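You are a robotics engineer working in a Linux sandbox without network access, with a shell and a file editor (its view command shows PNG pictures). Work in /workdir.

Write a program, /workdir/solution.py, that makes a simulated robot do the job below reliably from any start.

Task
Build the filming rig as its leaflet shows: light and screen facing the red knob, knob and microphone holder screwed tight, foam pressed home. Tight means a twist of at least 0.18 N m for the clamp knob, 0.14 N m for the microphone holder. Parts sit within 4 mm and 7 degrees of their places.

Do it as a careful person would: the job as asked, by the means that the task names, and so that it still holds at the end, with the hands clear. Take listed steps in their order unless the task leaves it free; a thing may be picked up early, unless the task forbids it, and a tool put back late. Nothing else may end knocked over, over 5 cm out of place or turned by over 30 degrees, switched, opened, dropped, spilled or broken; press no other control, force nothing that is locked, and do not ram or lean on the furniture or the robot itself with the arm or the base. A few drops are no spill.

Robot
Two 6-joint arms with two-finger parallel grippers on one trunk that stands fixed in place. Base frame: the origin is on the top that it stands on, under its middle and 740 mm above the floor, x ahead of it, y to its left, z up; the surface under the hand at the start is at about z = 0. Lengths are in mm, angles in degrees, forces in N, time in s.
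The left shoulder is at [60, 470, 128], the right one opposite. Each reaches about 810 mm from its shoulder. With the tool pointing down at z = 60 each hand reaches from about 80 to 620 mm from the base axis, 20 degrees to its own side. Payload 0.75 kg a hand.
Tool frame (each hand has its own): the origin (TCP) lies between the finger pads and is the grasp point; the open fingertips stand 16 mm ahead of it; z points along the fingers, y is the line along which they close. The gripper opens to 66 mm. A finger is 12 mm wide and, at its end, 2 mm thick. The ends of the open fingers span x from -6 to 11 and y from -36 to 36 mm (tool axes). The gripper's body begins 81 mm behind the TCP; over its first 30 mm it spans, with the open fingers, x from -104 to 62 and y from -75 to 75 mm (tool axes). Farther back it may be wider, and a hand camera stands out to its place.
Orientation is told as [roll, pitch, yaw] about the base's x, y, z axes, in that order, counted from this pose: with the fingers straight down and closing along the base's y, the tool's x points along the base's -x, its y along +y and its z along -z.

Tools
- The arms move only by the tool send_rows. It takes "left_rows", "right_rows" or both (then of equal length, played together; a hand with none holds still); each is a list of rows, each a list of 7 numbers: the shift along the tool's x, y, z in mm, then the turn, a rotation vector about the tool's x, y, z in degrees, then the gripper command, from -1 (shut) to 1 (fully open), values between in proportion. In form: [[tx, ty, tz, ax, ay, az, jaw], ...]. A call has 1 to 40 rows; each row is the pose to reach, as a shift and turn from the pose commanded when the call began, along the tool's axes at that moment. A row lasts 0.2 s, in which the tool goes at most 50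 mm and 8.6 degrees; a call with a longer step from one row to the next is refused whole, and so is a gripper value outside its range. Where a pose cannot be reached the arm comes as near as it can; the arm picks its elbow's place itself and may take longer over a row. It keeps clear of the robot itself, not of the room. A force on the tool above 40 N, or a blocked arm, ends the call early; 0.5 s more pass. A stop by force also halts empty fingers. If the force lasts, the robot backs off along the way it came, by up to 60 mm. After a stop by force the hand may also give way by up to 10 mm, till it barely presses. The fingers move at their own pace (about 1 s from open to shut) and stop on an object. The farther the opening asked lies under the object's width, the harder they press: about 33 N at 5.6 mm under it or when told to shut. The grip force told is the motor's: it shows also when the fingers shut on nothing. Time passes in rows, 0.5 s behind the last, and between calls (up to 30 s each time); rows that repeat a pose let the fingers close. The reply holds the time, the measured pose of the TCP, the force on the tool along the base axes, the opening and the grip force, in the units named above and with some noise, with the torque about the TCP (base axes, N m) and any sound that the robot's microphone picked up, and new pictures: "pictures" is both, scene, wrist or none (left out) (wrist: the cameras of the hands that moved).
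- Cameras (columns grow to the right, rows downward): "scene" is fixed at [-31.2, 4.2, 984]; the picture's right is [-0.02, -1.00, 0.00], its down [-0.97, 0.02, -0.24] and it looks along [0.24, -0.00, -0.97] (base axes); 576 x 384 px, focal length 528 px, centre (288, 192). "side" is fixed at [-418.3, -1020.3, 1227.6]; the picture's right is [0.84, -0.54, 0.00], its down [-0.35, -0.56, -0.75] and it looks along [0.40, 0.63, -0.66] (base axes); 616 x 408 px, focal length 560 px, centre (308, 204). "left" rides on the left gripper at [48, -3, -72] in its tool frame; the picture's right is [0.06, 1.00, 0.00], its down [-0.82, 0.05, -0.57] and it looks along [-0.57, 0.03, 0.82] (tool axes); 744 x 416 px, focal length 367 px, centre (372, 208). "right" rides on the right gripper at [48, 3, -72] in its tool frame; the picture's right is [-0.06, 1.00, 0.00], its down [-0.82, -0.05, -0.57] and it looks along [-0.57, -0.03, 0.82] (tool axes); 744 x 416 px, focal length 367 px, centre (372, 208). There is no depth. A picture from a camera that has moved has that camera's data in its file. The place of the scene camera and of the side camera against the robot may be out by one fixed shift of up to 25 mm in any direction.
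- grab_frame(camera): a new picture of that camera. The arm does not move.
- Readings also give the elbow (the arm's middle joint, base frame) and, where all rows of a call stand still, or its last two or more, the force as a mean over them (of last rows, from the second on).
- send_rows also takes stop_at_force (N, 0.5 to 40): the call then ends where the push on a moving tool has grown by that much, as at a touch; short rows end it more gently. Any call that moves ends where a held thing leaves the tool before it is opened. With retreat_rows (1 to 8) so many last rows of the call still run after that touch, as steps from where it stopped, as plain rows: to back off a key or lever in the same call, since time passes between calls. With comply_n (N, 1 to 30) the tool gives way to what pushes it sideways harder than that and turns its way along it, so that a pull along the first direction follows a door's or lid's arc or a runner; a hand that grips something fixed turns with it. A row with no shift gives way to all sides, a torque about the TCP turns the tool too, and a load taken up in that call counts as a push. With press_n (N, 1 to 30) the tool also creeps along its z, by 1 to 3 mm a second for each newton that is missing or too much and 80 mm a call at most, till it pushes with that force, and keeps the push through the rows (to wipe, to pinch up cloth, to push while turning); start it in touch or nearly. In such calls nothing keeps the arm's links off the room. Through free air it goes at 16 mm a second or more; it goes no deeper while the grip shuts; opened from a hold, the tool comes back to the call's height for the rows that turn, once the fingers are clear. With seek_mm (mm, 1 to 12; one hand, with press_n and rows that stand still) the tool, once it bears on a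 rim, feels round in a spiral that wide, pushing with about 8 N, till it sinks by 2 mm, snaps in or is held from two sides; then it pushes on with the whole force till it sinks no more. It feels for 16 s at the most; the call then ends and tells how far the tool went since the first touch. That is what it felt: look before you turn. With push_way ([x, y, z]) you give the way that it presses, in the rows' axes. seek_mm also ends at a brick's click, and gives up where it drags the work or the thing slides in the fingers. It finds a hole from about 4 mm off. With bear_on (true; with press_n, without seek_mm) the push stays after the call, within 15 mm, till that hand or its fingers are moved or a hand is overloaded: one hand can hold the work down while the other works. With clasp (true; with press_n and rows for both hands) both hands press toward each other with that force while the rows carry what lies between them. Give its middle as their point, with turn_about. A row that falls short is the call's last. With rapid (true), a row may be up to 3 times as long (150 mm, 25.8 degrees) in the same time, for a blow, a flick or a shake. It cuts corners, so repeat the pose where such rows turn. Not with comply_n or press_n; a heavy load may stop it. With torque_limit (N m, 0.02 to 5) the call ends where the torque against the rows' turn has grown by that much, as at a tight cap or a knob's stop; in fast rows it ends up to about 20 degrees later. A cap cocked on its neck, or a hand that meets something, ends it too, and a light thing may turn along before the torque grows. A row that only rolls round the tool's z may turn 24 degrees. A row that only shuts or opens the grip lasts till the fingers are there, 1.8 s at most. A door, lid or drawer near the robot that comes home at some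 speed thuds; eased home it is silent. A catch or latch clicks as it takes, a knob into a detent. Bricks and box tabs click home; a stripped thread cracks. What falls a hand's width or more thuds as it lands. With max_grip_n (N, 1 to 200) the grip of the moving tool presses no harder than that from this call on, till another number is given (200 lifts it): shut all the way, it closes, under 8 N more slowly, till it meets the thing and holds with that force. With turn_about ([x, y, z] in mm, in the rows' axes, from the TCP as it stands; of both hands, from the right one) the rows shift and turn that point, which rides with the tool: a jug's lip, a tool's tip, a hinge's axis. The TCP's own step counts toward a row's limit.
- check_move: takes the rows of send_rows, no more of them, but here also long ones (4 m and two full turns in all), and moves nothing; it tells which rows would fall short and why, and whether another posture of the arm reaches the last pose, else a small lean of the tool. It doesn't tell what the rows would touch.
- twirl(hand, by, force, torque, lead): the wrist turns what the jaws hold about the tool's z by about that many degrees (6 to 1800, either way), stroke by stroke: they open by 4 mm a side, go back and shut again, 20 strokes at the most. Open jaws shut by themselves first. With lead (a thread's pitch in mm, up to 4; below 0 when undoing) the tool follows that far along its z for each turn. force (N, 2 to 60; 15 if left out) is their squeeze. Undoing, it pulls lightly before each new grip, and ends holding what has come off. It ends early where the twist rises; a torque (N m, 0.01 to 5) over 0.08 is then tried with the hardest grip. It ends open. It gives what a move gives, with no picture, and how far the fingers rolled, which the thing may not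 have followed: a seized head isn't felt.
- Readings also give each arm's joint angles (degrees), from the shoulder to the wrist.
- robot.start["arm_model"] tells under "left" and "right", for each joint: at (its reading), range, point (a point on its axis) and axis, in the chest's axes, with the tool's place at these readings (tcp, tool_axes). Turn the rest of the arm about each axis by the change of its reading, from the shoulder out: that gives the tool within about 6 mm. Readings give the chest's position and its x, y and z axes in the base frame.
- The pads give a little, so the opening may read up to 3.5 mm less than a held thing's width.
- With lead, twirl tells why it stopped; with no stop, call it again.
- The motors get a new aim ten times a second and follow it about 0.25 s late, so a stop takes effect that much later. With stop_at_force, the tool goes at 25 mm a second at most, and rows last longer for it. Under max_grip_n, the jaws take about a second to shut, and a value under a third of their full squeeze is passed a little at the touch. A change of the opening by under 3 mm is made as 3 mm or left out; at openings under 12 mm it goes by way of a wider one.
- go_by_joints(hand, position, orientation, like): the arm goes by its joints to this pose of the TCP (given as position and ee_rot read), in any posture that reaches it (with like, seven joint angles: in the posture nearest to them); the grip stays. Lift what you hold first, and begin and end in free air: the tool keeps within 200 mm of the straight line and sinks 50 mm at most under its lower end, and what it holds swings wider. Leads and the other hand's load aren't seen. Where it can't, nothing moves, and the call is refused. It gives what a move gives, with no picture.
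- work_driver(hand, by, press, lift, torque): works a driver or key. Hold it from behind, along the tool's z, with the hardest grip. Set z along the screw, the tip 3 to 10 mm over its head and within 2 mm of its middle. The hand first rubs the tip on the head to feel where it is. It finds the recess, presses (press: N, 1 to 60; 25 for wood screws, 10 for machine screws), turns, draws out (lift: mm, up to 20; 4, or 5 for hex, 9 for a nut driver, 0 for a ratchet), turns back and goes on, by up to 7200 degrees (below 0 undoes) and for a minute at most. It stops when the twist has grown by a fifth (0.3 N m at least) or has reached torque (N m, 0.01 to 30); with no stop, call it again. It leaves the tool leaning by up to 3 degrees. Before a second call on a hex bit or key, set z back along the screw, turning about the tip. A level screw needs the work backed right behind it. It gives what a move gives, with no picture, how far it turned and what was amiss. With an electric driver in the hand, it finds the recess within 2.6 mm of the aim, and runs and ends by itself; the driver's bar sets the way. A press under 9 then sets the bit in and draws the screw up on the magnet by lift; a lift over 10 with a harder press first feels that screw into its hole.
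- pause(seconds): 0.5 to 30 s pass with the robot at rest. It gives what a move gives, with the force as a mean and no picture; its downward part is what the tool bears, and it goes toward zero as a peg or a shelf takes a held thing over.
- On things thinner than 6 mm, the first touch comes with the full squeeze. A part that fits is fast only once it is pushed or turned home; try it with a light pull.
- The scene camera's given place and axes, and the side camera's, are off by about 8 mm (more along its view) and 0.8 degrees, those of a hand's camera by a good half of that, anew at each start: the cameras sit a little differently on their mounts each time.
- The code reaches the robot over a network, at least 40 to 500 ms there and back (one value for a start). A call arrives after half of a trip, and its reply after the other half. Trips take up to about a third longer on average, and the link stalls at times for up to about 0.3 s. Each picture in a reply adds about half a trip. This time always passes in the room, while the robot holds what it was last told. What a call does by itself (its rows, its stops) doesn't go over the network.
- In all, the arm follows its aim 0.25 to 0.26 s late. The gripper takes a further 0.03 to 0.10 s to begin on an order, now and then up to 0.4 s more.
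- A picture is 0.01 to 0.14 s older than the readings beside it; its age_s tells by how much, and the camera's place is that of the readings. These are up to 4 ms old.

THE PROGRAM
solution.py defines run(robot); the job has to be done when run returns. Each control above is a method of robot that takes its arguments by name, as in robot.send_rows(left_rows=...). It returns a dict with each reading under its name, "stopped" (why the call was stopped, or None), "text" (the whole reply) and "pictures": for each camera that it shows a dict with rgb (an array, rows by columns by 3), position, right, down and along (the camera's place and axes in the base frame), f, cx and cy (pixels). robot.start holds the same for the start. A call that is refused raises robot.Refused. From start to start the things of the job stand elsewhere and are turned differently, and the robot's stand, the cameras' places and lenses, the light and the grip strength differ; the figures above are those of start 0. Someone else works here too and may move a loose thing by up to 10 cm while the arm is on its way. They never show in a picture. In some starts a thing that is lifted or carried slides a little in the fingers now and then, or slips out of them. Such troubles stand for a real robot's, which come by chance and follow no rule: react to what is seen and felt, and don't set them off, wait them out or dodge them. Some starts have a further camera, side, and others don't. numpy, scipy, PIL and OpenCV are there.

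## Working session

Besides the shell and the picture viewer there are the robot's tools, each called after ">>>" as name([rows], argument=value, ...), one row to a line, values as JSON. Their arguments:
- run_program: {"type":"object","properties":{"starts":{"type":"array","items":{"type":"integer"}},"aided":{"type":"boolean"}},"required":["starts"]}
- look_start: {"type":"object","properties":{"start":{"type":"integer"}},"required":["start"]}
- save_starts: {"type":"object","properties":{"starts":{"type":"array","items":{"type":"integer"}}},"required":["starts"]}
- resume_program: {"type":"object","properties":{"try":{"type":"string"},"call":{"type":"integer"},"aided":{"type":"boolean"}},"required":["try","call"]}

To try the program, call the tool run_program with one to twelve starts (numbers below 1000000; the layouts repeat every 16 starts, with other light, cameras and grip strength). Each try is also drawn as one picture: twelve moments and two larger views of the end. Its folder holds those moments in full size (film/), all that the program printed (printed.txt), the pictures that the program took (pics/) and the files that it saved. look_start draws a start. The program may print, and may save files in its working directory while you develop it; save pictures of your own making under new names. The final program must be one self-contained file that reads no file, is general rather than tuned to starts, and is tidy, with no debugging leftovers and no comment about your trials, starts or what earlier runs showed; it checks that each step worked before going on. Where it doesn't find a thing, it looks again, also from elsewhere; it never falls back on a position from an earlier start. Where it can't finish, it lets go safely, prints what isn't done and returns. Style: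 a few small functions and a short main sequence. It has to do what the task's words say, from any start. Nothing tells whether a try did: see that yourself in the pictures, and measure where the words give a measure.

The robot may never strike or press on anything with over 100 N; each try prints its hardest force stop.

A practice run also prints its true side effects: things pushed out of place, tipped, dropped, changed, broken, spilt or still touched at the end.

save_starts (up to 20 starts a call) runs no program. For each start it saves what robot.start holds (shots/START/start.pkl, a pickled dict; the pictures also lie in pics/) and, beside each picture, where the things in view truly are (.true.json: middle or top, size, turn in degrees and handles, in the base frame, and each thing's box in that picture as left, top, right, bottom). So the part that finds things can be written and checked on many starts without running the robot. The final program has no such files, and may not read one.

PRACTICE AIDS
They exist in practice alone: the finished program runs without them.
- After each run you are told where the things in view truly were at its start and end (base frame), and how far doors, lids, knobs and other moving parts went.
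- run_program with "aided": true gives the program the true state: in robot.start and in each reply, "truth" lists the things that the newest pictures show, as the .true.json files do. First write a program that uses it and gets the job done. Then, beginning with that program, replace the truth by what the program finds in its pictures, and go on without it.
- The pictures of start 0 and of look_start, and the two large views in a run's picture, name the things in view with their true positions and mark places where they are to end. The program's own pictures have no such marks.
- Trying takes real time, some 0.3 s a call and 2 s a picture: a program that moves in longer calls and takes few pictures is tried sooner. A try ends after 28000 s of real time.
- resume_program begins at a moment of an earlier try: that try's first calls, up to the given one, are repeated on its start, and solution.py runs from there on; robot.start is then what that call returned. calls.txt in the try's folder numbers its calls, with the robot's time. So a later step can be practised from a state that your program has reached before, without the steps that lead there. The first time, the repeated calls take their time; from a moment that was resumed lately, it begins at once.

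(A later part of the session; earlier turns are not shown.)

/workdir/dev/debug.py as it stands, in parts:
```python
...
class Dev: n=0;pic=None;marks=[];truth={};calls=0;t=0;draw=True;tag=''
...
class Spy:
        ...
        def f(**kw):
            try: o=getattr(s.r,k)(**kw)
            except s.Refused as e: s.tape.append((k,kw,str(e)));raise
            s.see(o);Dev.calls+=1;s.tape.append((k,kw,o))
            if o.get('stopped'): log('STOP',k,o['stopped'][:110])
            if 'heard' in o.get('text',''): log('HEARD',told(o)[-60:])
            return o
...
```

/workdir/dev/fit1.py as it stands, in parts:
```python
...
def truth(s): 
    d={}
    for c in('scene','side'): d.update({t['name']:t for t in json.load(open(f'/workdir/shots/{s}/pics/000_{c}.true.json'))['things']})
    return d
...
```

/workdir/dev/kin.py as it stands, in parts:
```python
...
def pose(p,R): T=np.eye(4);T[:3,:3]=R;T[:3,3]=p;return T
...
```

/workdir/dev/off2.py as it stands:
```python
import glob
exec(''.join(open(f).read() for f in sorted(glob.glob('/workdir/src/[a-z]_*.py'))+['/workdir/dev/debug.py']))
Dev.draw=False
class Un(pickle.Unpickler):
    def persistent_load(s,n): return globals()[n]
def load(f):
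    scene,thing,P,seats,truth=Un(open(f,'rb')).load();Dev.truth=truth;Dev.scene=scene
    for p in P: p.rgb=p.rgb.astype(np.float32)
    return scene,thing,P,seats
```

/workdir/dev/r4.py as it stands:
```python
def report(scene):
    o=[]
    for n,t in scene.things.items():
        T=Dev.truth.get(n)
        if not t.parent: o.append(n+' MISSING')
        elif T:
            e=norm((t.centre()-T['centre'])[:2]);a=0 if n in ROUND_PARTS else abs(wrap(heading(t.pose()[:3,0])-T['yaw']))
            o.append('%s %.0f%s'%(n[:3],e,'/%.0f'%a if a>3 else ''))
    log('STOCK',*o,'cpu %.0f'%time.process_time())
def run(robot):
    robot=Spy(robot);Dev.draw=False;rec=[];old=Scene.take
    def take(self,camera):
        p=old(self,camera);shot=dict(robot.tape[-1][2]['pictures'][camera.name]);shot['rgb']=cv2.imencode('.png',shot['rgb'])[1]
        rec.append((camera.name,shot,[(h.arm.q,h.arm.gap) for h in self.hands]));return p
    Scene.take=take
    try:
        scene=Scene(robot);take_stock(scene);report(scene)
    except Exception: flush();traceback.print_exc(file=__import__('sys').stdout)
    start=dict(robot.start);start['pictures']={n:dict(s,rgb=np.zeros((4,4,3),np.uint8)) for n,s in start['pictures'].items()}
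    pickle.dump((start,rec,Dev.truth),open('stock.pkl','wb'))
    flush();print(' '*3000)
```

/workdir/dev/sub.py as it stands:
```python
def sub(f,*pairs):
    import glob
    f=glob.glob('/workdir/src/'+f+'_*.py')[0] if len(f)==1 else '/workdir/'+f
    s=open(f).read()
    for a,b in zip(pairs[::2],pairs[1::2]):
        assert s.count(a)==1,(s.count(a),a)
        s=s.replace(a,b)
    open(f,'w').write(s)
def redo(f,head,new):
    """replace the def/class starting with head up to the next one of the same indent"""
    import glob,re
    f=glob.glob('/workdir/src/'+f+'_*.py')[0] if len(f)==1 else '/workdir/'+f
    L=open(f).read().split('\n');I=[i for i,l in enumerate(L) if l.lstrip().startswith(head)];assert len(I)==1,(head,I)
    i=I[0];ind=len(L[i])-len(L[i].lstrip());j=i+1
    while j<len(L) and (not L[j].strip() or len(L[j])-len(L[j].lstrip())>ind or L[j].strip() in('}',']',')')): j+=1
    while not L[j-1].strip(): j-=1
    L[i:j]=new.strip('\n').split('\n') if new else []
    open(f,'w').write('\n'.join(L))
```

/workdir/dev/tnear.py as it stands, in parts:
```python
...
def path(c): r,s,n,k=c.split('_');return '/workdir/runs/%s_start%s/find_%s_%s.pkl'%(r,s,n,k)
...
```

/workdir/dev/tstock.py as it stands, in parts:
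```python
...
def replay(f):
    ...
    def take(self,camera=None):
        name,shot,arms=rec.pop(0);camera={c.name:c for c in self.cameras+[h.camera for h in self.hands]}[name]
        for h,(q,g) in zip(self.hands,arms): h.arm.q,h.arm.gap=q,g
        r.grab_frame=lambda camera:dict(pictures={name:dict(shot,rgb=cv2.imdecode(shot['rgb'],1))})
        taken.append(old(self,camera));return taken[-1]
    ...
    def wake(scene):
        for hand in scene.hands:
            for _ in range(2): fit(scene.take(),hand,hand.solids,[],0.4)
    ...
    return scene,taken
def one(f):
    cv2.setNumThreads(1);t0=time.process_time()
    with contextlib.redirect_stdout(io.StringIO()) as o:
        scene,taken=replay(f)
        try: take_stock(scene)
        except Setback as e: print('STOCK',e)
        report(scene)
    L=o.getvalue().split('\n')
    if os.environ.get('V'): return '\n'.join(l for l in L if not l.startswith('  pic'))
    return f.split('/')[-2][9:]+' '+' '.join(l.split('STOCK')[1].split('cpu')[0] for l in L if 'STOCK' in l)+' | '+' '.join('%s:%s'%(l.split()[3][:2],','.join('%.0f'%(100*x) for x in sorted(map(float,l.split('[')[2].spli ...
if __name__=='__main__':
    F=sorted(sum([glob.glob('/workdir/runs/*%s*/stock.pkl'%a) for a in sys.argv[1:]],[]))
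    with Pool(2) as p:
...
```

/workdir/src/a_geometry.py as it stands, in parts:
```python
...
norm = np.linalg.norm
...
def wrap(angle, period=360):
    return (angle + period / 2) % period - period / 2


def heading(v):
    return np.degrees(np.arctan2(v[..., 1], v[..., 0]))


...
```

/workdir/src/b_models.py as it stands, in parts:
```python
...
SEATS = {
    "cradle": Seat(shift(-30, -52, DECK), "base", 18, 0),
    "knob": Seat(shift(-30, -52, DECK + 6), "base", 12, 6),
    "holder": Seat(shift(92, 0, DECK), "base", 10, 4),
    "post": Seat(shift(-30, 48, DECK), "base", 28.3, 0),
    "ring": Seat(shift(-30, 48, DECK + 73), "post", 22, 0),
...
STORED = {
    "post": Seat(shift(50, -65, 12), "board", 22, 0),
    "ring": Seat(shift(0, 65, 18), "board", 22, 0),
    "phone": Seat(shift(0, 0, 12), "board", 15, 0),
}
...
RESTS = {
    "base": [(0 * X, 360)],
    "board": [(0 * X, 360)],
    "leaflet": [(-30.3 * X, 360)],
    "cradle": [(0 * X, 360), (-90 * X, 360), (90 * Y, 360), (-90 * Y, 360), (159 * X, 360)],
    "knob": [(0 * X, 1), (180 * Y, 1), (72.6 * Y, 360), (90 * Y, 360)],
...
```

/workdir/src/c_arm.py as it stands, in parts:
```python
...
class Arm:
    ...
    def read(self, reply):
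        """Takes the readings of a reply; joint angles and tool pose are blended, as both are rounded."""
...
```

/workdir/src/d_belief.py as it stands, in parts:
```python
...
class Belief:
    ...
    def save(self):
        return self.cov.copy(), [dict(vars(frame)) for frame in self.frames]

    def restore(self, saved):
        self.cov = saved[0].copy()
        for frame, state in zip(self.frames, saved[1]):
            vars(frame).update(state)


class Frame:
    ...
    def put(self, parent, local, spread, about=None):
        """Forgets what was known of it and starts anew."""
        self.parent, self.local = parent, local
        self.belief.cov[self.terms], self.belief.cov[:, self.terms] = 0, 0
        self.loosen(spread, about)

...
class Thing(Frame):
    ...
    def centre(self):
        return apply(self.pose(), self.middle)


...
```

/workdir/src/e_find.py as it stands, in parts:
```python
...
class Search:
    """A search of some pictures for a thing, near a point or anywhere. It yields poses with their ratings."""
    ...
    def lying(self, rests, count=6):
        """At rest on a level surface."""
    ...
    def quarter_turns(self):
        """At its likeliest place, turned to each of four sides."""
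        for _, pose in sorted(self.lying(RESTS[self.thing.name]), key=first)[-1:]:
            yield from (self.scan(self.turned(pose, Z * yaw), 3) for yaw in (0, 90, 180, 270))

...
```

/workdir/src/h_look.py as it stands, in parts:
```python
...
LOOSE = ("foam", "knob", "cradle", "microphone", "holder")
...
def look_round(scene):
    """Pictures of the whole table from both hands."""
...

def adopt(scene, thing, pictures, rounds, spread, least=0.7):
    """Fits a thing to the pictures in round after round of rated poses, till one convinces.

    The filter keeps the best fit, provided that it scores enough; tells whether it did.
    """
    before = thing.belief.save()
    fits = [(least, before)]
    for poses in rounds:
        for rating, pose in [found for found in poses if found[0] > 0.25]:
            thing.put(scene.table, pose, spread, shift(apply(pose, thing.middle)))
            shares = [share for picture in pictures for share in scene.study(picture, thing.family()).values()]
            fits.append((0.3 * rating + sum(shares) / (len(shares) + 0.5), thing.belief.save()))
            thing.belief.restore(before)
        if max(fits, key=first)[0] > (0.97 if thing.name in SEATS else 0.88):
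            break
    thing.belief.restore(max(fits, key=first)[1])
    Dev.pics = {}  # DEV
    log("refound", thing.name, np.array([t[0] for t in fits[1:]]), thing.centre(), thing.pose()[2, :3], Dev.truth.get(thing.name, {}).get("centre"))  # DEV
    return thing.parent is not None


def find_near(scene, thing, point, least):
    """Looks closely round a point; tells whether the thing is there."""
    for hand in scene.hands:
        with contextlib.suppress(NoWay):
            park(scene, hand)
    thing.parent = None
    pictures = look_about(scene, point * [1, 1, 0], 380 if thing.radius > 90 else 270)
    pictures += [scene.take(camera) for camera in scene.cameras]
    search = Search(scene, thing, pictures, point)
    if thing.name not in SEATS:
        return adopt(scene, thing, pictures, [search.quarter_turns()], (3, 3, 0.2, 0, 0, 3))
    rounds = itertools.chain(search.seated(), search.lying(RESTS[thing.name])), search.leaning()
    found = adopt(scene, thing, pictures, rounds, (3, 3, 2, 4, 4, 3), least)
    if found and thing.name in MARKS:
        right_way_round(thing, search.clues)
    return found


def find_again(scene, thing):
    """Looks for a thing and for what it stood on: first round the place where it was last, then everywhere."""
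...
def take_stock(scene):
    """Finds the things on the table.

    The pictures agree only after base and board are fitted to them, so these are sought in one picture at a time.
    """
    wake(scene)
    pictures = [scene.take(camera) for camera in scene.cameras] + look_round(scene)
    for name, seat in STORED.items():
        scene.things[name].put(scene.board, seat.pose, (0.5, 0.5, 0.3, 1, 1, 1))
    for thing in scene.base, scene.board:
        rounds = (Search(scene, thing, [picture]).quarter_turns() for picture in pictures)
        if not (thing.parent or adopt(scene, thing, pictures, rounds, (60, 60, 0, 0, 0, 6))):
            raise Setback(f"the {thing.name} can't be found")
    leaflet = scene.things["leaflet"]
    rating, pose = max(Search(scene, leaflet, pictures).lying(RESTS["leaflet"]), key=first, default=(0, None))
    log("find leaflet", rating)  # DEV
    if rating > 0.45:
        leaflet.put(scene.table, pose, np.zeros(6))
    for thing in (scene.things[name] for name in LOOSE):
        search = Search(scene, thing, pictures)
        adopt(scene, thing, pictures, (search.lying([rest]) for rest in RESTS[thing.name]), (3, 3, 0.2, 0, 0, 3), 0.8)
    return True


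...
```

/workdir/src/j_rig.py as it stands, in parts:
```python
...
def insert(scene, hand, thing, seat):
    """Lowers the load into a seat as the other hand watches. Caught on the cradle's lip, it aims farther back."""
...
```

>>> run_program(starts=[304,305,306,307,308,309,310,311,312,313,314,315], aided=true)

```text
start 304: the program ran to its end; ended at 117 s after 44 calls; force stops 0; side effects: none; picture: runs/054_start304/film.png
truly, at the start (base frame, mm): filming rig base middle [272.0, -69.0, 22.0], turned 179.0 degrees; square post middle [181.0, 113.0, 60.0], turned -56.0 degrees; ring light middle [261.0, 227.0, 104.0], turned -56.0 degrees; phone cradle middle [43.0, -121.0, 17.0], turned -34.0 degrees; phone middle [208.0, 191.0, 47.0], turned -56.0 degrees; microphone middle [277.0, 94.0, 45.0], turned -21.0 degrees; clamp knob middle [281.0, -249.0, 13.0], turned 106.0 degrees; microphone holder middle [147.0, -244.0, 14.0], turned -112.0 degrees; foam cover middle [369.0, -291.0, 21.0], turned -9.0 degrees; leaflet middle [525.0, -94.0, 133.0], turned -89.0 degrees; parts board middle [208.0, 191.0, 20.0], turned -56.0 degrees
truly, at the end (base frame, mm): filming rig base middle [272.0, -69.0, 22.0], turned 179.0 degrees; square post middle [181.0, 113.0, 60.0], turned -56.0 degrees; ring light middle [261.0, 227.0, 104.0], turned -56.0 degrees; phone cradle middle [43.0, -121.0, 17.0], turned -34.0 degrees; phone middle [208.0, 191.0, 47.0], turned -56.0 degrees; microphone middle [277.0, 94.0, 45.0], turned -21.0 degrees; clamp knob middle [281.0, -249.0, 13.0], turned 106.0 degrees; microphone holder middle [147.0, -244.0, 14.0], turned -112.0 degrees; foam cover middle [369.0, -291.0, 21.0], turned -9.0 degrees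; parts board middle [208.0, 191.0, 20.0], turned -56.0 degrees; label feeder middle [160.0, 808.0, 38.0], turned -90.0 degrees

start 305: the program ran to its end; ended at 119 s after 44 calls; force stops 0; side effects: none; picture: runs/054_start305/film.png
truly, at the start (base frame, mm): filming rig base middle [328.0, -37.0, 22.0], turned -80.0 degrees; square post middle [304.0, 176.0, 60.0], turned -90.0 degrees; ring light middle [434.0, 225.0, 104.0], turned -90.0 degrees; phone cradle middle [214.0, -368.0, 17.0], turned -113.0 degrees; phone middle [369.0, 226.0, 47.0], turned -90.0 degrees; microphone middle [211.0, 200.0, 45.0], turned -52.0 degrees; clamp knob middle [477.0, -185.0, 13.0], turned -105.0 degrees; microphone holder middle [308.0, -279.0, 14.0], turned 2.0 degrees; foam cover middle [173.0, -195.0, 21.0], turned 72.0 degrees; parts board middle [369.0, 226.0, 20.0], turned -90.0 degrees; leaflet middle [616.0, -215.0, 133.0], turned -89.0 degrees
truly, at the end (base frame, mm): filming rig base middle [328.0, -37.0, 22.0], turned -80.0 degrees; square post middle [304.0, 176.0, 60.0], turned -90.0 degrees; ring light middle [434.0, 225.0, 104.0], turned -90.0 degrees; phone cradle middle [214.0, -368.0, 17.0], turned -113.0 degrees; phone middle [369.0, 226.0, 47.0], turned -90.0 degrees; microphone middle [211.0, 200.0, 45.0], turned -52.0 degrees; clamp knob middle [477.0, -185.0, 13.0], turned -105.0 degrees; microphone holder middle [308.0, -279.0, 14.0], turned 2.0 degrees; foam cover middle [173.0, -195.0, 21.0], turned 72.0 degrees; parts board middle [369.0, 226.0, 20.0], turned -90.0 degrees; label feeder middle [260.0, 808.0, 38.0], turned -90.0 degrees

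start 306: the program ran to its end; ended at 112 s after 44 calls; force stops 0; side effects: none; picture: runs/054_start306/film.png
truly, at the start (base frame, mm): filming rig base middle [212.0, -42.0, 22.0], turned -2.0 degrees; square post middle [261.0, 107.0, 60.0], turned -83.0 degrees; ring light middle [384.0, 172.0, 104.0], turned -83.0 degrees; phone cradle middle [439.0, -15.0, 17.0], turned -10.0 degrees; phone middle [320.0, 164.0, 47.0], turned -83.0 degrees; microphone middle [198.0, 269.0, 45.0], turned 75.0 degrees; clamp knob middle [402.0, -123.0, 13.0], turned 176.0 degrees; microphone holder middle [423.0, -282.0, 14.0], turned 118.0 degrees; foam cover middle [246.0, -198.0, 21.0], turned 3.0 degrees; parts board middle [320.0, 164.0, 20.0], turned -83.0 degrees; leaflet middle [618.0, -152.0, 133.0], turned -88.0 degrees
truly, at the end (base frame, mm): filming rig base middle [212.0, -42.0, 22.0], turned -2.0 degrees; square post middle [261.0, 107.0, 60.0], turned -83.0 degrees; ring light middle [384.0, 172.0, 104.0], turned -83.0 degrees; phone cradle middle [439.0, -15.0, 17.0], turned -10.0 degrees; phone middle [320.0, 164.0, 47.0], turned -83.0 degrees; microphone middle [198.0, 269.0, 45.0], turned 75.0 degrees; clamp knob middle [402.0, -123.0, 13.0], turned 176.0 degrees; microphone holder middle [423.0, -282.0, 14.0], turned 118.0 degrees; foam cover middle [246.0, -198.0, 21.0], turned 3.0 degrees

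start 307: the program ran to its end; ended at 109 s after 44 calls; force stops 0; side effects: none; picture: runs/054_start307/film.png
truly, at the start (base frame, mm): filming rig base middle [375.0, -47.0, 22.0], turned 92.0 degrees; square post middle [391.0, 168.0, 60.0], turned -72.0 degrees; ring light middle [499.0, 256.0, 104.0], turned -72.0 degrees; phone cradle middle [299.0, -250.0, 17.0], turned -154.0 degrees; phone middle [437.0, 236.0, 47.0], turned -72.0 degrees; microphone middle [202.0, 245.0, 45.0], turned 104.0 degrees; clamp knob middle [109.0, -232.0, 13.0], turned 163.0 degrees; microphone holder middle [244.0, 61.0, 14.0], turned 54.0 degrees; foam cover middle [391.0, -248.0, 21.0], turned -143.0 degrees; parts board middle [437.0, 236.0, 20.0], turned -72.0 degrees; leaflet middle [628.0, -158.0, 133.0], turned -89.0 degrees
truly, at the end (base frame, mm): filming rig base middle [375.0, -47.0, 22.0], turned 92.0 degrees; square post middle [391.0, 168.0, 60.0], turned -72.0 degrees; ring light middle [499.0, 256.0, 104.0], turned -72.0 degrees; phone cradle middle [299.0, -250.0, 17.0], turned -154.0 degrees; phone middle [437.0, 236.0, 47.0], turned -72.0 degrees; microphone middle [202.0, 245.0, 45.0], turned 104.0 degrees; clamp knob middle [109.0, -232.0, 13.0], turned 163.0 degrees; microphone holder middle [244.0, 61.0, 14.0], turned 54.0 degrees; foam cover middle [391.0, -248.0, 21.0], turned -143.0 degrees; label feeder middle [260.0, 808.0, 38.0], turned -90.0 degrees; parts board middle [437.0, 236.0, 20.0], turned -72.0 degrees

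start 308: the program ran to its end; ended at 116 s after 44 calls; force stops 0; side effects: none; picture: runs/054_start308/film.png
truly, at the start (base frame, mm): filming rig base middle [328.0, 12.0, 22.0], turned -179.0 degrees; square post middle [380.0, 169.0, 60.0], turned -88.0 degrees; ring light middle [509.0, 223.0, 104.0], turned -88.0 degrees; phone cradle middle [239.0, -199.0, 17.0], turned -128.0 degrees; phone middle [444.0, 221.0, 47.0], turned -88.0 degrees; microphone middle [223.0, 194.0, 45.0], turned 148.0 degrees; clamp knob middle [319.0, -350.0, 13.0], turned 63.0 degrees; microphone holder middle [380.0, -164.0, 14.0], turned 93.0 degrees; foam cover middle [426.0, -287.0, 21.0], turned 131.0 degrees; parts board middle [444.0, 221.0, 20.0], turned -88.0 degrees; leaflet middle [612.0, -156.0, 133.0], turned -96.0 degrees
truly, at the end (base frame, mm): filming rig base middle [328.0, 12.0, 22.0], turned -179.0 degrees; square post middle [380.0, 169.0, 60.0], turned -88.0 degrees; ring light middle [509.0, 223.0, 104.0], turned -88.0 degrees; phone cradle middle [239.0, -199.0, 17.0], turned -128.0 degrees; phone middle [444.0, 221.0, 47.0], turned -88.0 degrees; microphone middle [223.0, 194.0, 45.0], turned 148.0 degrees; clamp knob middle [319.0, -350.0, 13.0], turned 63.0 degrees; microphone holder middle [380.0, -164.0, 14.0], turned 93.0 degrees; foam cover middle [426.0, -287.0, 21.0], turned 131.0 degrees; label feeder middle [260.0, 808.0, 38.0], turned -90.0 degrees; parts board middle [444.0, 221.0, 20.0], turned -88.0 degrees

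start 309: the program ran to its end; ended at 113 s after 44 calls; force stops 0; side effects: none; picture: runs/054_start309/film.png
truly, at the start (base frame, mm): filming rig base middle [244.0, -46.0, 22.0], turned -17.0 degrees; square post middle [395.0, 157.0, 60.0], turned -76.0 degrees; ring light middle [509.0, 236.0, 104.0], turned -76.0 degrees; phone cradle middle [336.0, -428.0, 17.0], turned 73.0 degrees; phone middle [446.0, 221.0, 47.0], turned -76.0 degrees; microphone middle [209.0, 176.0, 45.0], turned -174.0 degrees; clamp knob middle [199.0, -340.0, 13.0], turned -170.0 degrees; microphone holder middle [445.0, -129.0, 14.0], turned 45.0 degrees; foam cover middle [431.0, -382.0, 21.0], turned -78.0 degrees; parts board middle [446.0, 221.0, 20.0], turned -76.0 degrees; leaflet middle [618.0, -175.0, 133.0], turned -90.0 degrees
truly, at the end (base frame, mm): filming rig base middle [244.0, -46.0, 22.0], turned -17.0 degrees; square post middle [395.0, 157.0, 60.0], turned -76.0 degrees; ring light middle [509.0, 236.0, 104.0], turned -76.0 degrees; phone cradle middle [336.0, -428.0, 17.0], turned 73.0 degrees; phone middle [446.0, 221.0, 47.0], turned -76.0 degrees; microphone middle [209.0, 176.0, 45.0], turned -174.0 degrees; clamp knob middle [199.0, -340.0, 13.0], turned -170.0 degrees; microphone holder middle [445.0, -129.0, 14.0], turned 45.0 degrees; foam cover middle [431.0, -382.0, 21.0], turned -78.0 degrees; label feeder middle [260.0, 808.0, 38.0], turned -90.0 degrees; parts board middle [446.0, 221.0, 20.0], turned -76.0 degrees

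start 310: the program ran to its end; ended at 112 s after 44 calls; force stops 0; side effects: none; picture: runs/054_start310/film.png
truly, at the start (base frame, mm): filming rig base middle [188.0, -101.0, 22.0], turned -64.0 degrees; square post middle [385.0, 166.0, 60.0], turned -61.0 degrees; ring light middle [475.0, 272.0, 104.0], turned -61.0 degrees; phone cradle middle [456.0, 30.0, 17.0], turned 57.0 degrees; phone middle [418.0, 241.0, 47.0], turned -61.0 degrees; microphone middle [244.0, 254.0, 45.0], turned 5.0 degrees; clamp knob middle [326.0, -414.0, 13.0], turned 54.0 degrees; microphone holder middle [392.0, -71.0, 14.0], turned 97.0 degrees; foam cover middle [196.0, -296.0, 21.0], turned 85.0 degrees; leaflet middle [628.0, -160.0, 133.0], turned -87.0 degrees; parts board middle [418.0, 241.0, 20.0], turned -61.0 degrees
truly, at the end (base frame, mm): filming rig base middle [188.0, -101.0, 22.0], turned -64.0 degrees; square post middle [385.0, 166.0, 60.0], turned -61.0 degrees; ring light middle [475.0, 272.0, 104.0], turned -61.0 degrees; phone cradle middle [456.0, 30.0, 17.0], turned 57.0 degrees; phone middle [418.0, 241.0, 47.0], turned -61.0 degrees; microphone middle [244.0, 254.0, 45.0], turned 5.0 degrees; clamp knob middle [326.0, -414.0, 13.0], turned 54.0 degrees; microphone holder middle [392.0, -71.0, 14.0], turned 97.0 degrees; foam cover middle [196.0, -296.0, 21.0], turned 85.0 degrees; parts board middle [418.0, 241.0, 20.0], turned -61.0 degrees; label feeder middle [260.0, 808.0, 38.0], turned -90.0 degrees

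start 311: the program ran to its end; ended at 116 s after 44 calls; force stops 0; side effects: none; picture: runs/054_start311/film.png
truly, at the start (base frame, mm): filming rig base middle [234.0, -30.0, 22.0], turned 176.0 degrees; square post middle [364.0, 168.0, 60.0], turned -69.0 degrees; ring light middle [468.0, 260.0, 104.0], turned -69.0 degrees; phone cradle middle [305.0, -421.0, 17.0], turned 46.0 degrees; phone middle [407.0, 237.0, 47.0], turned -69.0 degrees; microphone middle [229.0, 204.0, 45.0], turned 3.0 degrees; clamp knob middle [109.0, -256.0, 13.0], turned 178.0 degrees; microphone holder middle [385.0, -171.0, 14.0], turned -50.0 degrees; foam cover middle [415.0, -312.0, 21.0], turned -145.0 degrees; parts board middle [407.0, 237.0, 20.0], turned -69.0 degrees; leaflet middle [601.0, -125.0, 133.0], turned -92.0 degrees
truly, at the end (base frame, mm): filming rig base middle [234.0, -30.0, 22.0], turned 176.0 degrees; square post middle [364.0, 168.0, 60.0], turned -69.0 degrees; ring light middle [468.0, 260.0, 104.0], turned -69.0 degrees; phone cradle middle [305.0, -421.0, 17.0], turned 46.0 degrees; phone middle [407.0, 237.0, 47.0], turned -69.0 degrees; microphone middle [229.0, 204.0, 45.0], turned 3.0 degrees; clamp knob middle [109.0, -256.0, 13.0], turned 178.0 degrees; microphone holder middle [385.0, -171.0, 14.0], turned -50.0 degrees; foam cover middle [415.0, -312.0, 21.0], turned -145.0 degrees; parts board middle [407.0, 237.0, 20.0], turned -69.0 degrees; label feeder middle [260.0, 808.0, 38.0], turned -90.0 degrees

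start 312: the program ran to its end; ended at 119 s after 44 calls; force stops 0; side effects: none; picture: runs/054_start312/film.png
truly, at the start (base frame, mm): filming rig base middle [211.0, -48.0, 22.0], turned 9.0 degrees; square post middle [218.0, 136.0, 60.0], turned -94.0 degrees; ring light middle [351.0, 177.0, 104.0], turned -94.0 degrees; phone cradle middle [147.0, -277.0, 17.0], turned -56.0 degrees; phone middle [286.0, 182.0, 47.0], turned -94.0 degrees; microphone middle [147.0, 112.0, 45.0], turned -156.0 degrees; clamp knob middle [366.0, -392.0, 13.0], turned -177.0 degrees; microphone holder middle [262.0, -261.0, 14.0], turned 103.0 degrees; foam cover middle [326.0, -269.0, 21.0], turned -4.0 degrees; parts board middle [286.0, 182.0, 20.0], turned -94.0 degrees; leaflet middle [528.0, -138.0, 133.0], turned -89.0 degrees
truly, at the end (base frame, mm): filming rig base middle [211.0, -48.0, 22.0], turned 9.0 degrees; square post middle [218.0, 136.0, 60.0], turned -94.0 degrees; ring light middle [351.0, 177.0, 104.0], turned -94.0 degrees; phone cradle middle [147.0, -277.0, 17.0], turned -56.0 degrees; phone middle [286.0, 182.0, 47.0], turned -94.0 degrees; microphone middle [147.0, 112.0, 45.0], turned -156.0 degrees; clamp knob middle [366.0, -392.0, 13.0], turned -177.0 degrees; microphone holder middle [262.0, -261.0, 14.0], turned 103.0 degrees; foam cover middle [326.0, -269.0, 21.0], turned -4.0 degrees; label feeder middle [160.0, 808.0, 38.0], turned -90.0 degrees; parts board middle [286.0, 182.0, 20.0], turned -94.0 degrees

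start 313: the program ran to its end; ended at 117 s after 44 calls; force stops 0; side effects: none; picture: runs/054_start313/film.png
truly, at the start (base frame, mm): filming rig base middle [352.0, -18.0, 22.0], turned -96.0 degrees; square post middle [384.0, 221.0, 60.0], turned -105.0 degrees; ring light middle [523.0, 237.0, 104.0], turned -105.0 degrees; phone cradle middle [180.0, -127.0, 17.0], turned -162.0 degrees; phone middle [460.0, 253.0, 47.0], turned -105.0 degrees; microphone middle [511.0, 70.0, 45.0], turned 65.0 degrees; clamp knob middle [281.0, -371.0, 13.0], turned 63.0 degrees; microphone holder middle [308.0, -427.0, 14.0], turned 179.0 degrees; foam cover middle [375.0, -250.0, 21.0], turned -118.0 degrees; parts board middle [460.0, 253.0, 20.0], turned -105.0 degrees; leaflet middle [608.0, -236.0, 133.0], turned -86.0 degrees
truly, at the end (base frame, mm): filming rig base middle [352.0, -18.0, 22.0], turned -96.0 degrees; square post middle [384.0, 221.0, 60.0], turned -105.0 degrees; ring light middle [523.0, 237.0, 104.0], turned -105.0 degrees; phone cradle middle [180.0, -127.0, 17.0], turned -162.0 degrees; phone middle [460.0, 253.0, 47.0], turned -105.0 degrees; microphone middle [511.0, 70.0, 45.0], turned 65.0 degrees; clamp knob middle [281.0, -371.0, 13.0], turned 63.0 degrees; microphone holder middle [308.0, -427.0, 14.0], turned 179.0 degrees; foam cover middle [375.0, -250.0, 21.0], turned -118.0 degrees; label feeder middle [260.0, 808.0, 38.0], turned -90.0 degrees; parts board middle [460.0, 253.0, 20.0], turned -105.0 degrees

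start 314: the program ran to its end; ended at 130 s after 44 calls; force stops 0; side effects: none; picture: runs/054_start314/film.png
truly, at the start (base frame, mm): filming rig base middle [288.0, -129.0, 22.0], turned -31.0 degrees; square post middle [279.0, 87.0, 60.0], turned -61.0 degrees; ring light middle [369.0, 193.0, 104.0], turned -61.0 degrees; phone cradle middle [276.0, -388.0, 17.0], turned -66.0 degrees; phone middle [312.0, 162.0, 47.0], turned -61.0 degrees; microphone middle [532.0, 236.0, 45.0], turned 21.0 degrees; clamp knob middle [473.0, -86.0, 13.0], turned -141.0 degrees; microphone holder middle [365.0, -473.0, 14.0], turned 65.0 degrees; foam cover middle [433.0, -310.0, 21.0], turned -63.0 degrees; parts board middle [312.0, 162.0, 20.0], turned -61.0 degrees; leaflet middle [631.0, -183.0, 133.0], turned -89.0 degrees
truly, at the end (base frame, mm): filming rig base middle [288.0, -129.0, 22.0], turned -31.0 degrees; square post middle [279.0, 87.0, 60.0], turned -61.0 degrees; ring light middle [369.0, 193.0, 104.0], turned -61.0 degrees; phone cradle middle [276.0, -388.0, 17.0], turned -66.0 degrees; phone middle [312.0, 162.0, 47.0], turned -61.0 degrees; microphone middle [532.0, 236.0, 45.0], turned 21.0 degrees; clamp knob middle [473.0, -86.0, 13.0], turned -141.0 degrees; microphone holder middle [365.0, -473.0, 14.0], turned 65.0 degrees; foam cover middle [433.0, -310.0, 21.0], turned -63.0 degrees; label feeder middle [260.0, 808.0, 38.0], turned -90.0 degrees

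start 315: the program ran to its end; ended at 117 s after 44 calls; force stops 0; side effects: none; picture: runs/054_start315/film.png
truly, at the start (base frame, mm): filming rig base middle [270.0, -80.0, 22.0], turned 18.0 degrees; square post middle [358.0, 242.0, 60.0], turned -123.0 degrees; ring light middle [495.0, 213.0, 104.0], turned -123.0 degrees; phone cradle middle [216.0, -286.0, 17.0], turned -36.0 degrees; phone middle [440.0, 248.0, 47.0], turned -123.0 degrees; microphone middle [212.0, 200.0, 45.0], turned 35.0 degrees; clamp knob middle [428.0, -313.0, 13.0], turned 176.0 degrees; microphone holder middle [336.0, -268.0, 14.0], turned 25.0 degrees; foam cover middle [417.0, -249.0, 21.0], turned -103.0 degrees; leaflet middle [585.0, -289.0, 133.0], turned -93.0 degrees; parts board middle [440.0, 248.0, 20.0], turned -123.0 degrees
truly, at the end (base frame, mm): filming rig base middle [270.0, -80.0, 22.0], turned 18.0 degrees; square post middle [358.0, 242.0, 60.0], turned -123.0 degrees; ring light middle [495.0, 213.0, 104.0], turned -123.0 degrees; phone cradle middle [216.0, -286.0, 17.0], turned -36.0 degrees; phone middle [440.0, 248.0, 47.0], turned -123.0 degrees; microphone middle [212.0, 200.0, 45.0], turned 35.0 degrees; clamp knob middle [428.0, -313.0, 13.0], turned 176.0 degrees; microphone holder middle [336.0, -268.0, 14.0], turned 25.0 degrees; foam cover middle [417.0, -249.0, 21.0], turned -103.0 degrees; parts board middle [440.0, 248.0, 20.0], turned -123.0 degrees; leaflet middle [585.0, -289.0, 133.0], turned -93.0 degrees; label feeder middle [260.0, 808.0, 38.0], turned -90.0 degrees
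```

```bash
cd /workdir && for d in runs/054_*; do echo -n "${d#runs/054_start} "; grep -h STOCK $d/printed.txt | sed 's/.*STOCK//' | tr '\n' ' '; grep -h "refound b" $d/printed.txt | sed -E 's/.*refound (b[a-z]*) (\[[^]]*\]).*/\1 \2/' | tr '\n' ' '; echo; done
```

```text
304  bas 5 boa 7 lea 22 cra 5 kno 4 hol 5 pos 6 rin 6 pho 7 mic 6 foa 4 cpu 16 base [1.08 0.83] board [1.09 0.65] 
305  bas 4 boa 6 lea 19 cra 4 kno 3 hol 3 pos 6 rin 6 pho 6 mic 6 foa 4 cpu 15 base [1.14 0.87] board [1.11 0.77] 
306  bas 3 boa 3 lea 15 cra 4 kno 5 hol 5 pos 3 rin 4 pho 3 mic 2 foa 4 cpu 17 base [1.11 0.83] board [1.1  0.77 0.51] 
307  bas 5 boa 5 lea 17 cra 5 kno 4 hol 3 pos 4 rin 5 pho 5 mic 3 foa 6 cpu 16 base [1.13 0.89] board [1.11 0.79] 
308  bas 4 boa 4 lea 14 cra 3 kno 4 hol 4 pos 4 rin 4 pho 4 mic 4 foa 5 cpu 15 base [1.14 0.74] board [1.09 0.73] 
309  bas 3 boa 3 lea 17 cra 2 kno 3 hol 3 pos 3 rin 3 pho 3 mic 4 foa 2 cpu 16 base [1.13 0.87] board [1.11 0.49 0.75 0.54] 
310  bas 3 boa 4 lea 23 cra 4 kno 1 hol 4 pos 4 rin 4 pho 4 mic 4 foa 3 cpu 17 base [1.1  0.87] board [1.07 0.47 0.7  0.45] 
311  bas 3 boa 4 lea 15 cra 4 kno 2 hol 4 pos 4 rin 4 pho 4 mic 3 foa 5 cpu 15 base [1.12 0.86] board [1.1  0.77] 
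312  bas 4 boa 3 lea 14 cra 4 kno 6 hol 5 pos 3 rin 4 pho 4 mic 3 foa 5 cpu 15 base [1.07 0.73] board [1.08 0.64] 
313  bas 5 boa 6 lea 16 cra 4 kno 5 hol 4 pos 7 rin 6 pho 7 mic 7 foa 5 cpu 15 base [1.09 0.85] board [1.1  0.84] 
314  bas 3 boa 4 lea 14 cra 1 kno 3 hol 1 pos 4 rin 4 pho 4 mic 5 foa 2 cpu 16 base [1.1  0.85] board [1.11 0.48 0.73] 
315  bas 2 boa 3 lea 15 cra 1 kno 2 hol 2 pos 3 rin 3 pho 3 mic 2 foa 2 cpu 14 base [1.14 0.89] board [1.12 0.79] 
```

```bash
cd /workdir && python - <<'E'
import sys;sys.path.insert(0,'dev')
from sub import *
sub('h',"rounds, spread, least=0.7):","rounds, spread, least=0.8):",
"> (0.97 if thing.name in SEATS else 0.88):","> 0.97:",
"[search.quarter_turns()], (3, 3, 0.2, 0, 0, 3))","[search.quarter_turns()], (3, 3, 0, 0, 0, 3), least)",
"""    for thing in (scene.things[name] for name in LOOSE):
        search = Search(scene, thing, pictures)
        adopt(scene, thing, pictures, (search.lying([rest]) for rest in RESTS[thing.name]), (3, 3, 0.2, 0, 0, 3), 0.8)
    return True""",
"""    loose = [scene.things[name] for name in LOOSE if not scene.things[name].parent]
    for thing in loose:
        search = Search(scene, thing, pictures)
        adopt(scene, thing, pictures, (search.lying([rest]) for rest in RESTS[thing.name]), (3, 3, 0.2, 0, 0, 3))
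    for thing in loose:
        if not thing.parent:
            find_again(scene, thing)
    return True""")
E
cat > dev/tstock2.py <<'E'
# which single pictures give the true base/board, and what false ones score
exec(open('/workdir/dev/tstock.py').read().split("def one(f)")[0])
def one(f):
    cv2.setNumThreads(1);out=[]
    with contextlib.redirect_stdout(io.StringIO()) as o:
        scene,taken=replay(f);wake(scene)
        pictures=[scene.take(c) for c in scene.cameras]+look_round(scene)
        for name,seat in STORED.items(): scene.things[name].put(scene.board,seat.pose,(0.5,0.5,0.3,1,1,1))
        for thing in scene.base,scene.board:
            saved=thing.belief.save();row=[]
            for p in pictures:
                n=len(o.getvalue())
                adopt(scene,thing,pictures,[Search(scene,thing,[p]).quarter_turns()],(60,60,0,0,0,6),0)
                l=[l for l in o.getvalue()[n:].split('\n') if 'refound' in l][0]
                s=max(map(float,l.split('[')[2].split(']')[0].split()),default=0);T=Dev.truth[thing.name]
                ok=thing.parent and norm((thing.centre()-T['centre'])[:2])<12 and abs(wrap(heading(thing.pose()[:3,0])-T['yaw']))<5
                row.append('%s%.0f'%('+' if ok else '-',100*s));thing.belief.restore(saved)
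            adopt(scene,thing,pictures,(Search(scene,thing,[p]).quarter_turns() for p in pictures),(60,60,0,0,0,6))
            out.append(thing.name+' '+' '.join(row))
    return f.split('/')[-2][9:]+' '+'\n    '.join(out)
if __name__=='__main__':
    F=sorted(sum([glob.glob('/workdir/runs/*%s*/stock.pkl'%a) for a in sys.argv[1:]],[]))
    with Pool(2) as p:
        for o in p.imap(one,F): print(o,flush=True)
E
nproc; time python dev/tstock2.py 053_ 054_start30
```

```text
2
215 base -68 +109 +105 +105 +111 +113 +106 +104 +109 +110 +110 +112 +101 -87
    board +109 +110 +110 +111 +110 +112 -0 +112 +110 -0 +109 -0 +109 -0
304 base +108 +109 +104 +97 -62 +104 +109 -59 +109 +110 +109 +111 +107 +104
    board +110 +108 +107 +108 +107 +108 -0 +110 +108 +107 -0 +110 +106 -0
305 base +114 +112 +111 +115 +112 +115 +111 -68 +110 +110 +110 +109 +113 +110
    board +111 +110 +110 +111 +109 +111 -0 +111 +109 -0 +107 +115 +109 -0
306 base +111 +111 +106 +102 +105 +111 +103 -43 +105 +108 +106 +111 +102 +109
    board +110 +109 +110 +110 +109 +111 +101 +108 +108 -0 +107 +110 +107 -0
307 base +113 -67 -67 +113 -75 +108 -76 +113 -77 +107 +108 +111 +105 +110
    board +111 +109 +110 +110 +113 +112 -0 +110 +109 -0 +102 -79 +110 -0
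308 base +114 +113 +102 +110 +105 +113 +103 +107 +108 +110 +110 +113 +106 +106
    board +109 +109 +108 +108 +110 +105 -0 +109 +108 -0 +103 -0 +107 -0
309 base +113 +112 +111 +112 +111 +113 +107 +104 +105 +111 +108 +113 +102 -68
    board +112 +109 +110 +110 +113 +113 -0 +111 +110 -0 +112 -0 +111 -0
real	3m31.541s
user	6m9.493s
sys	0m0.369s
```

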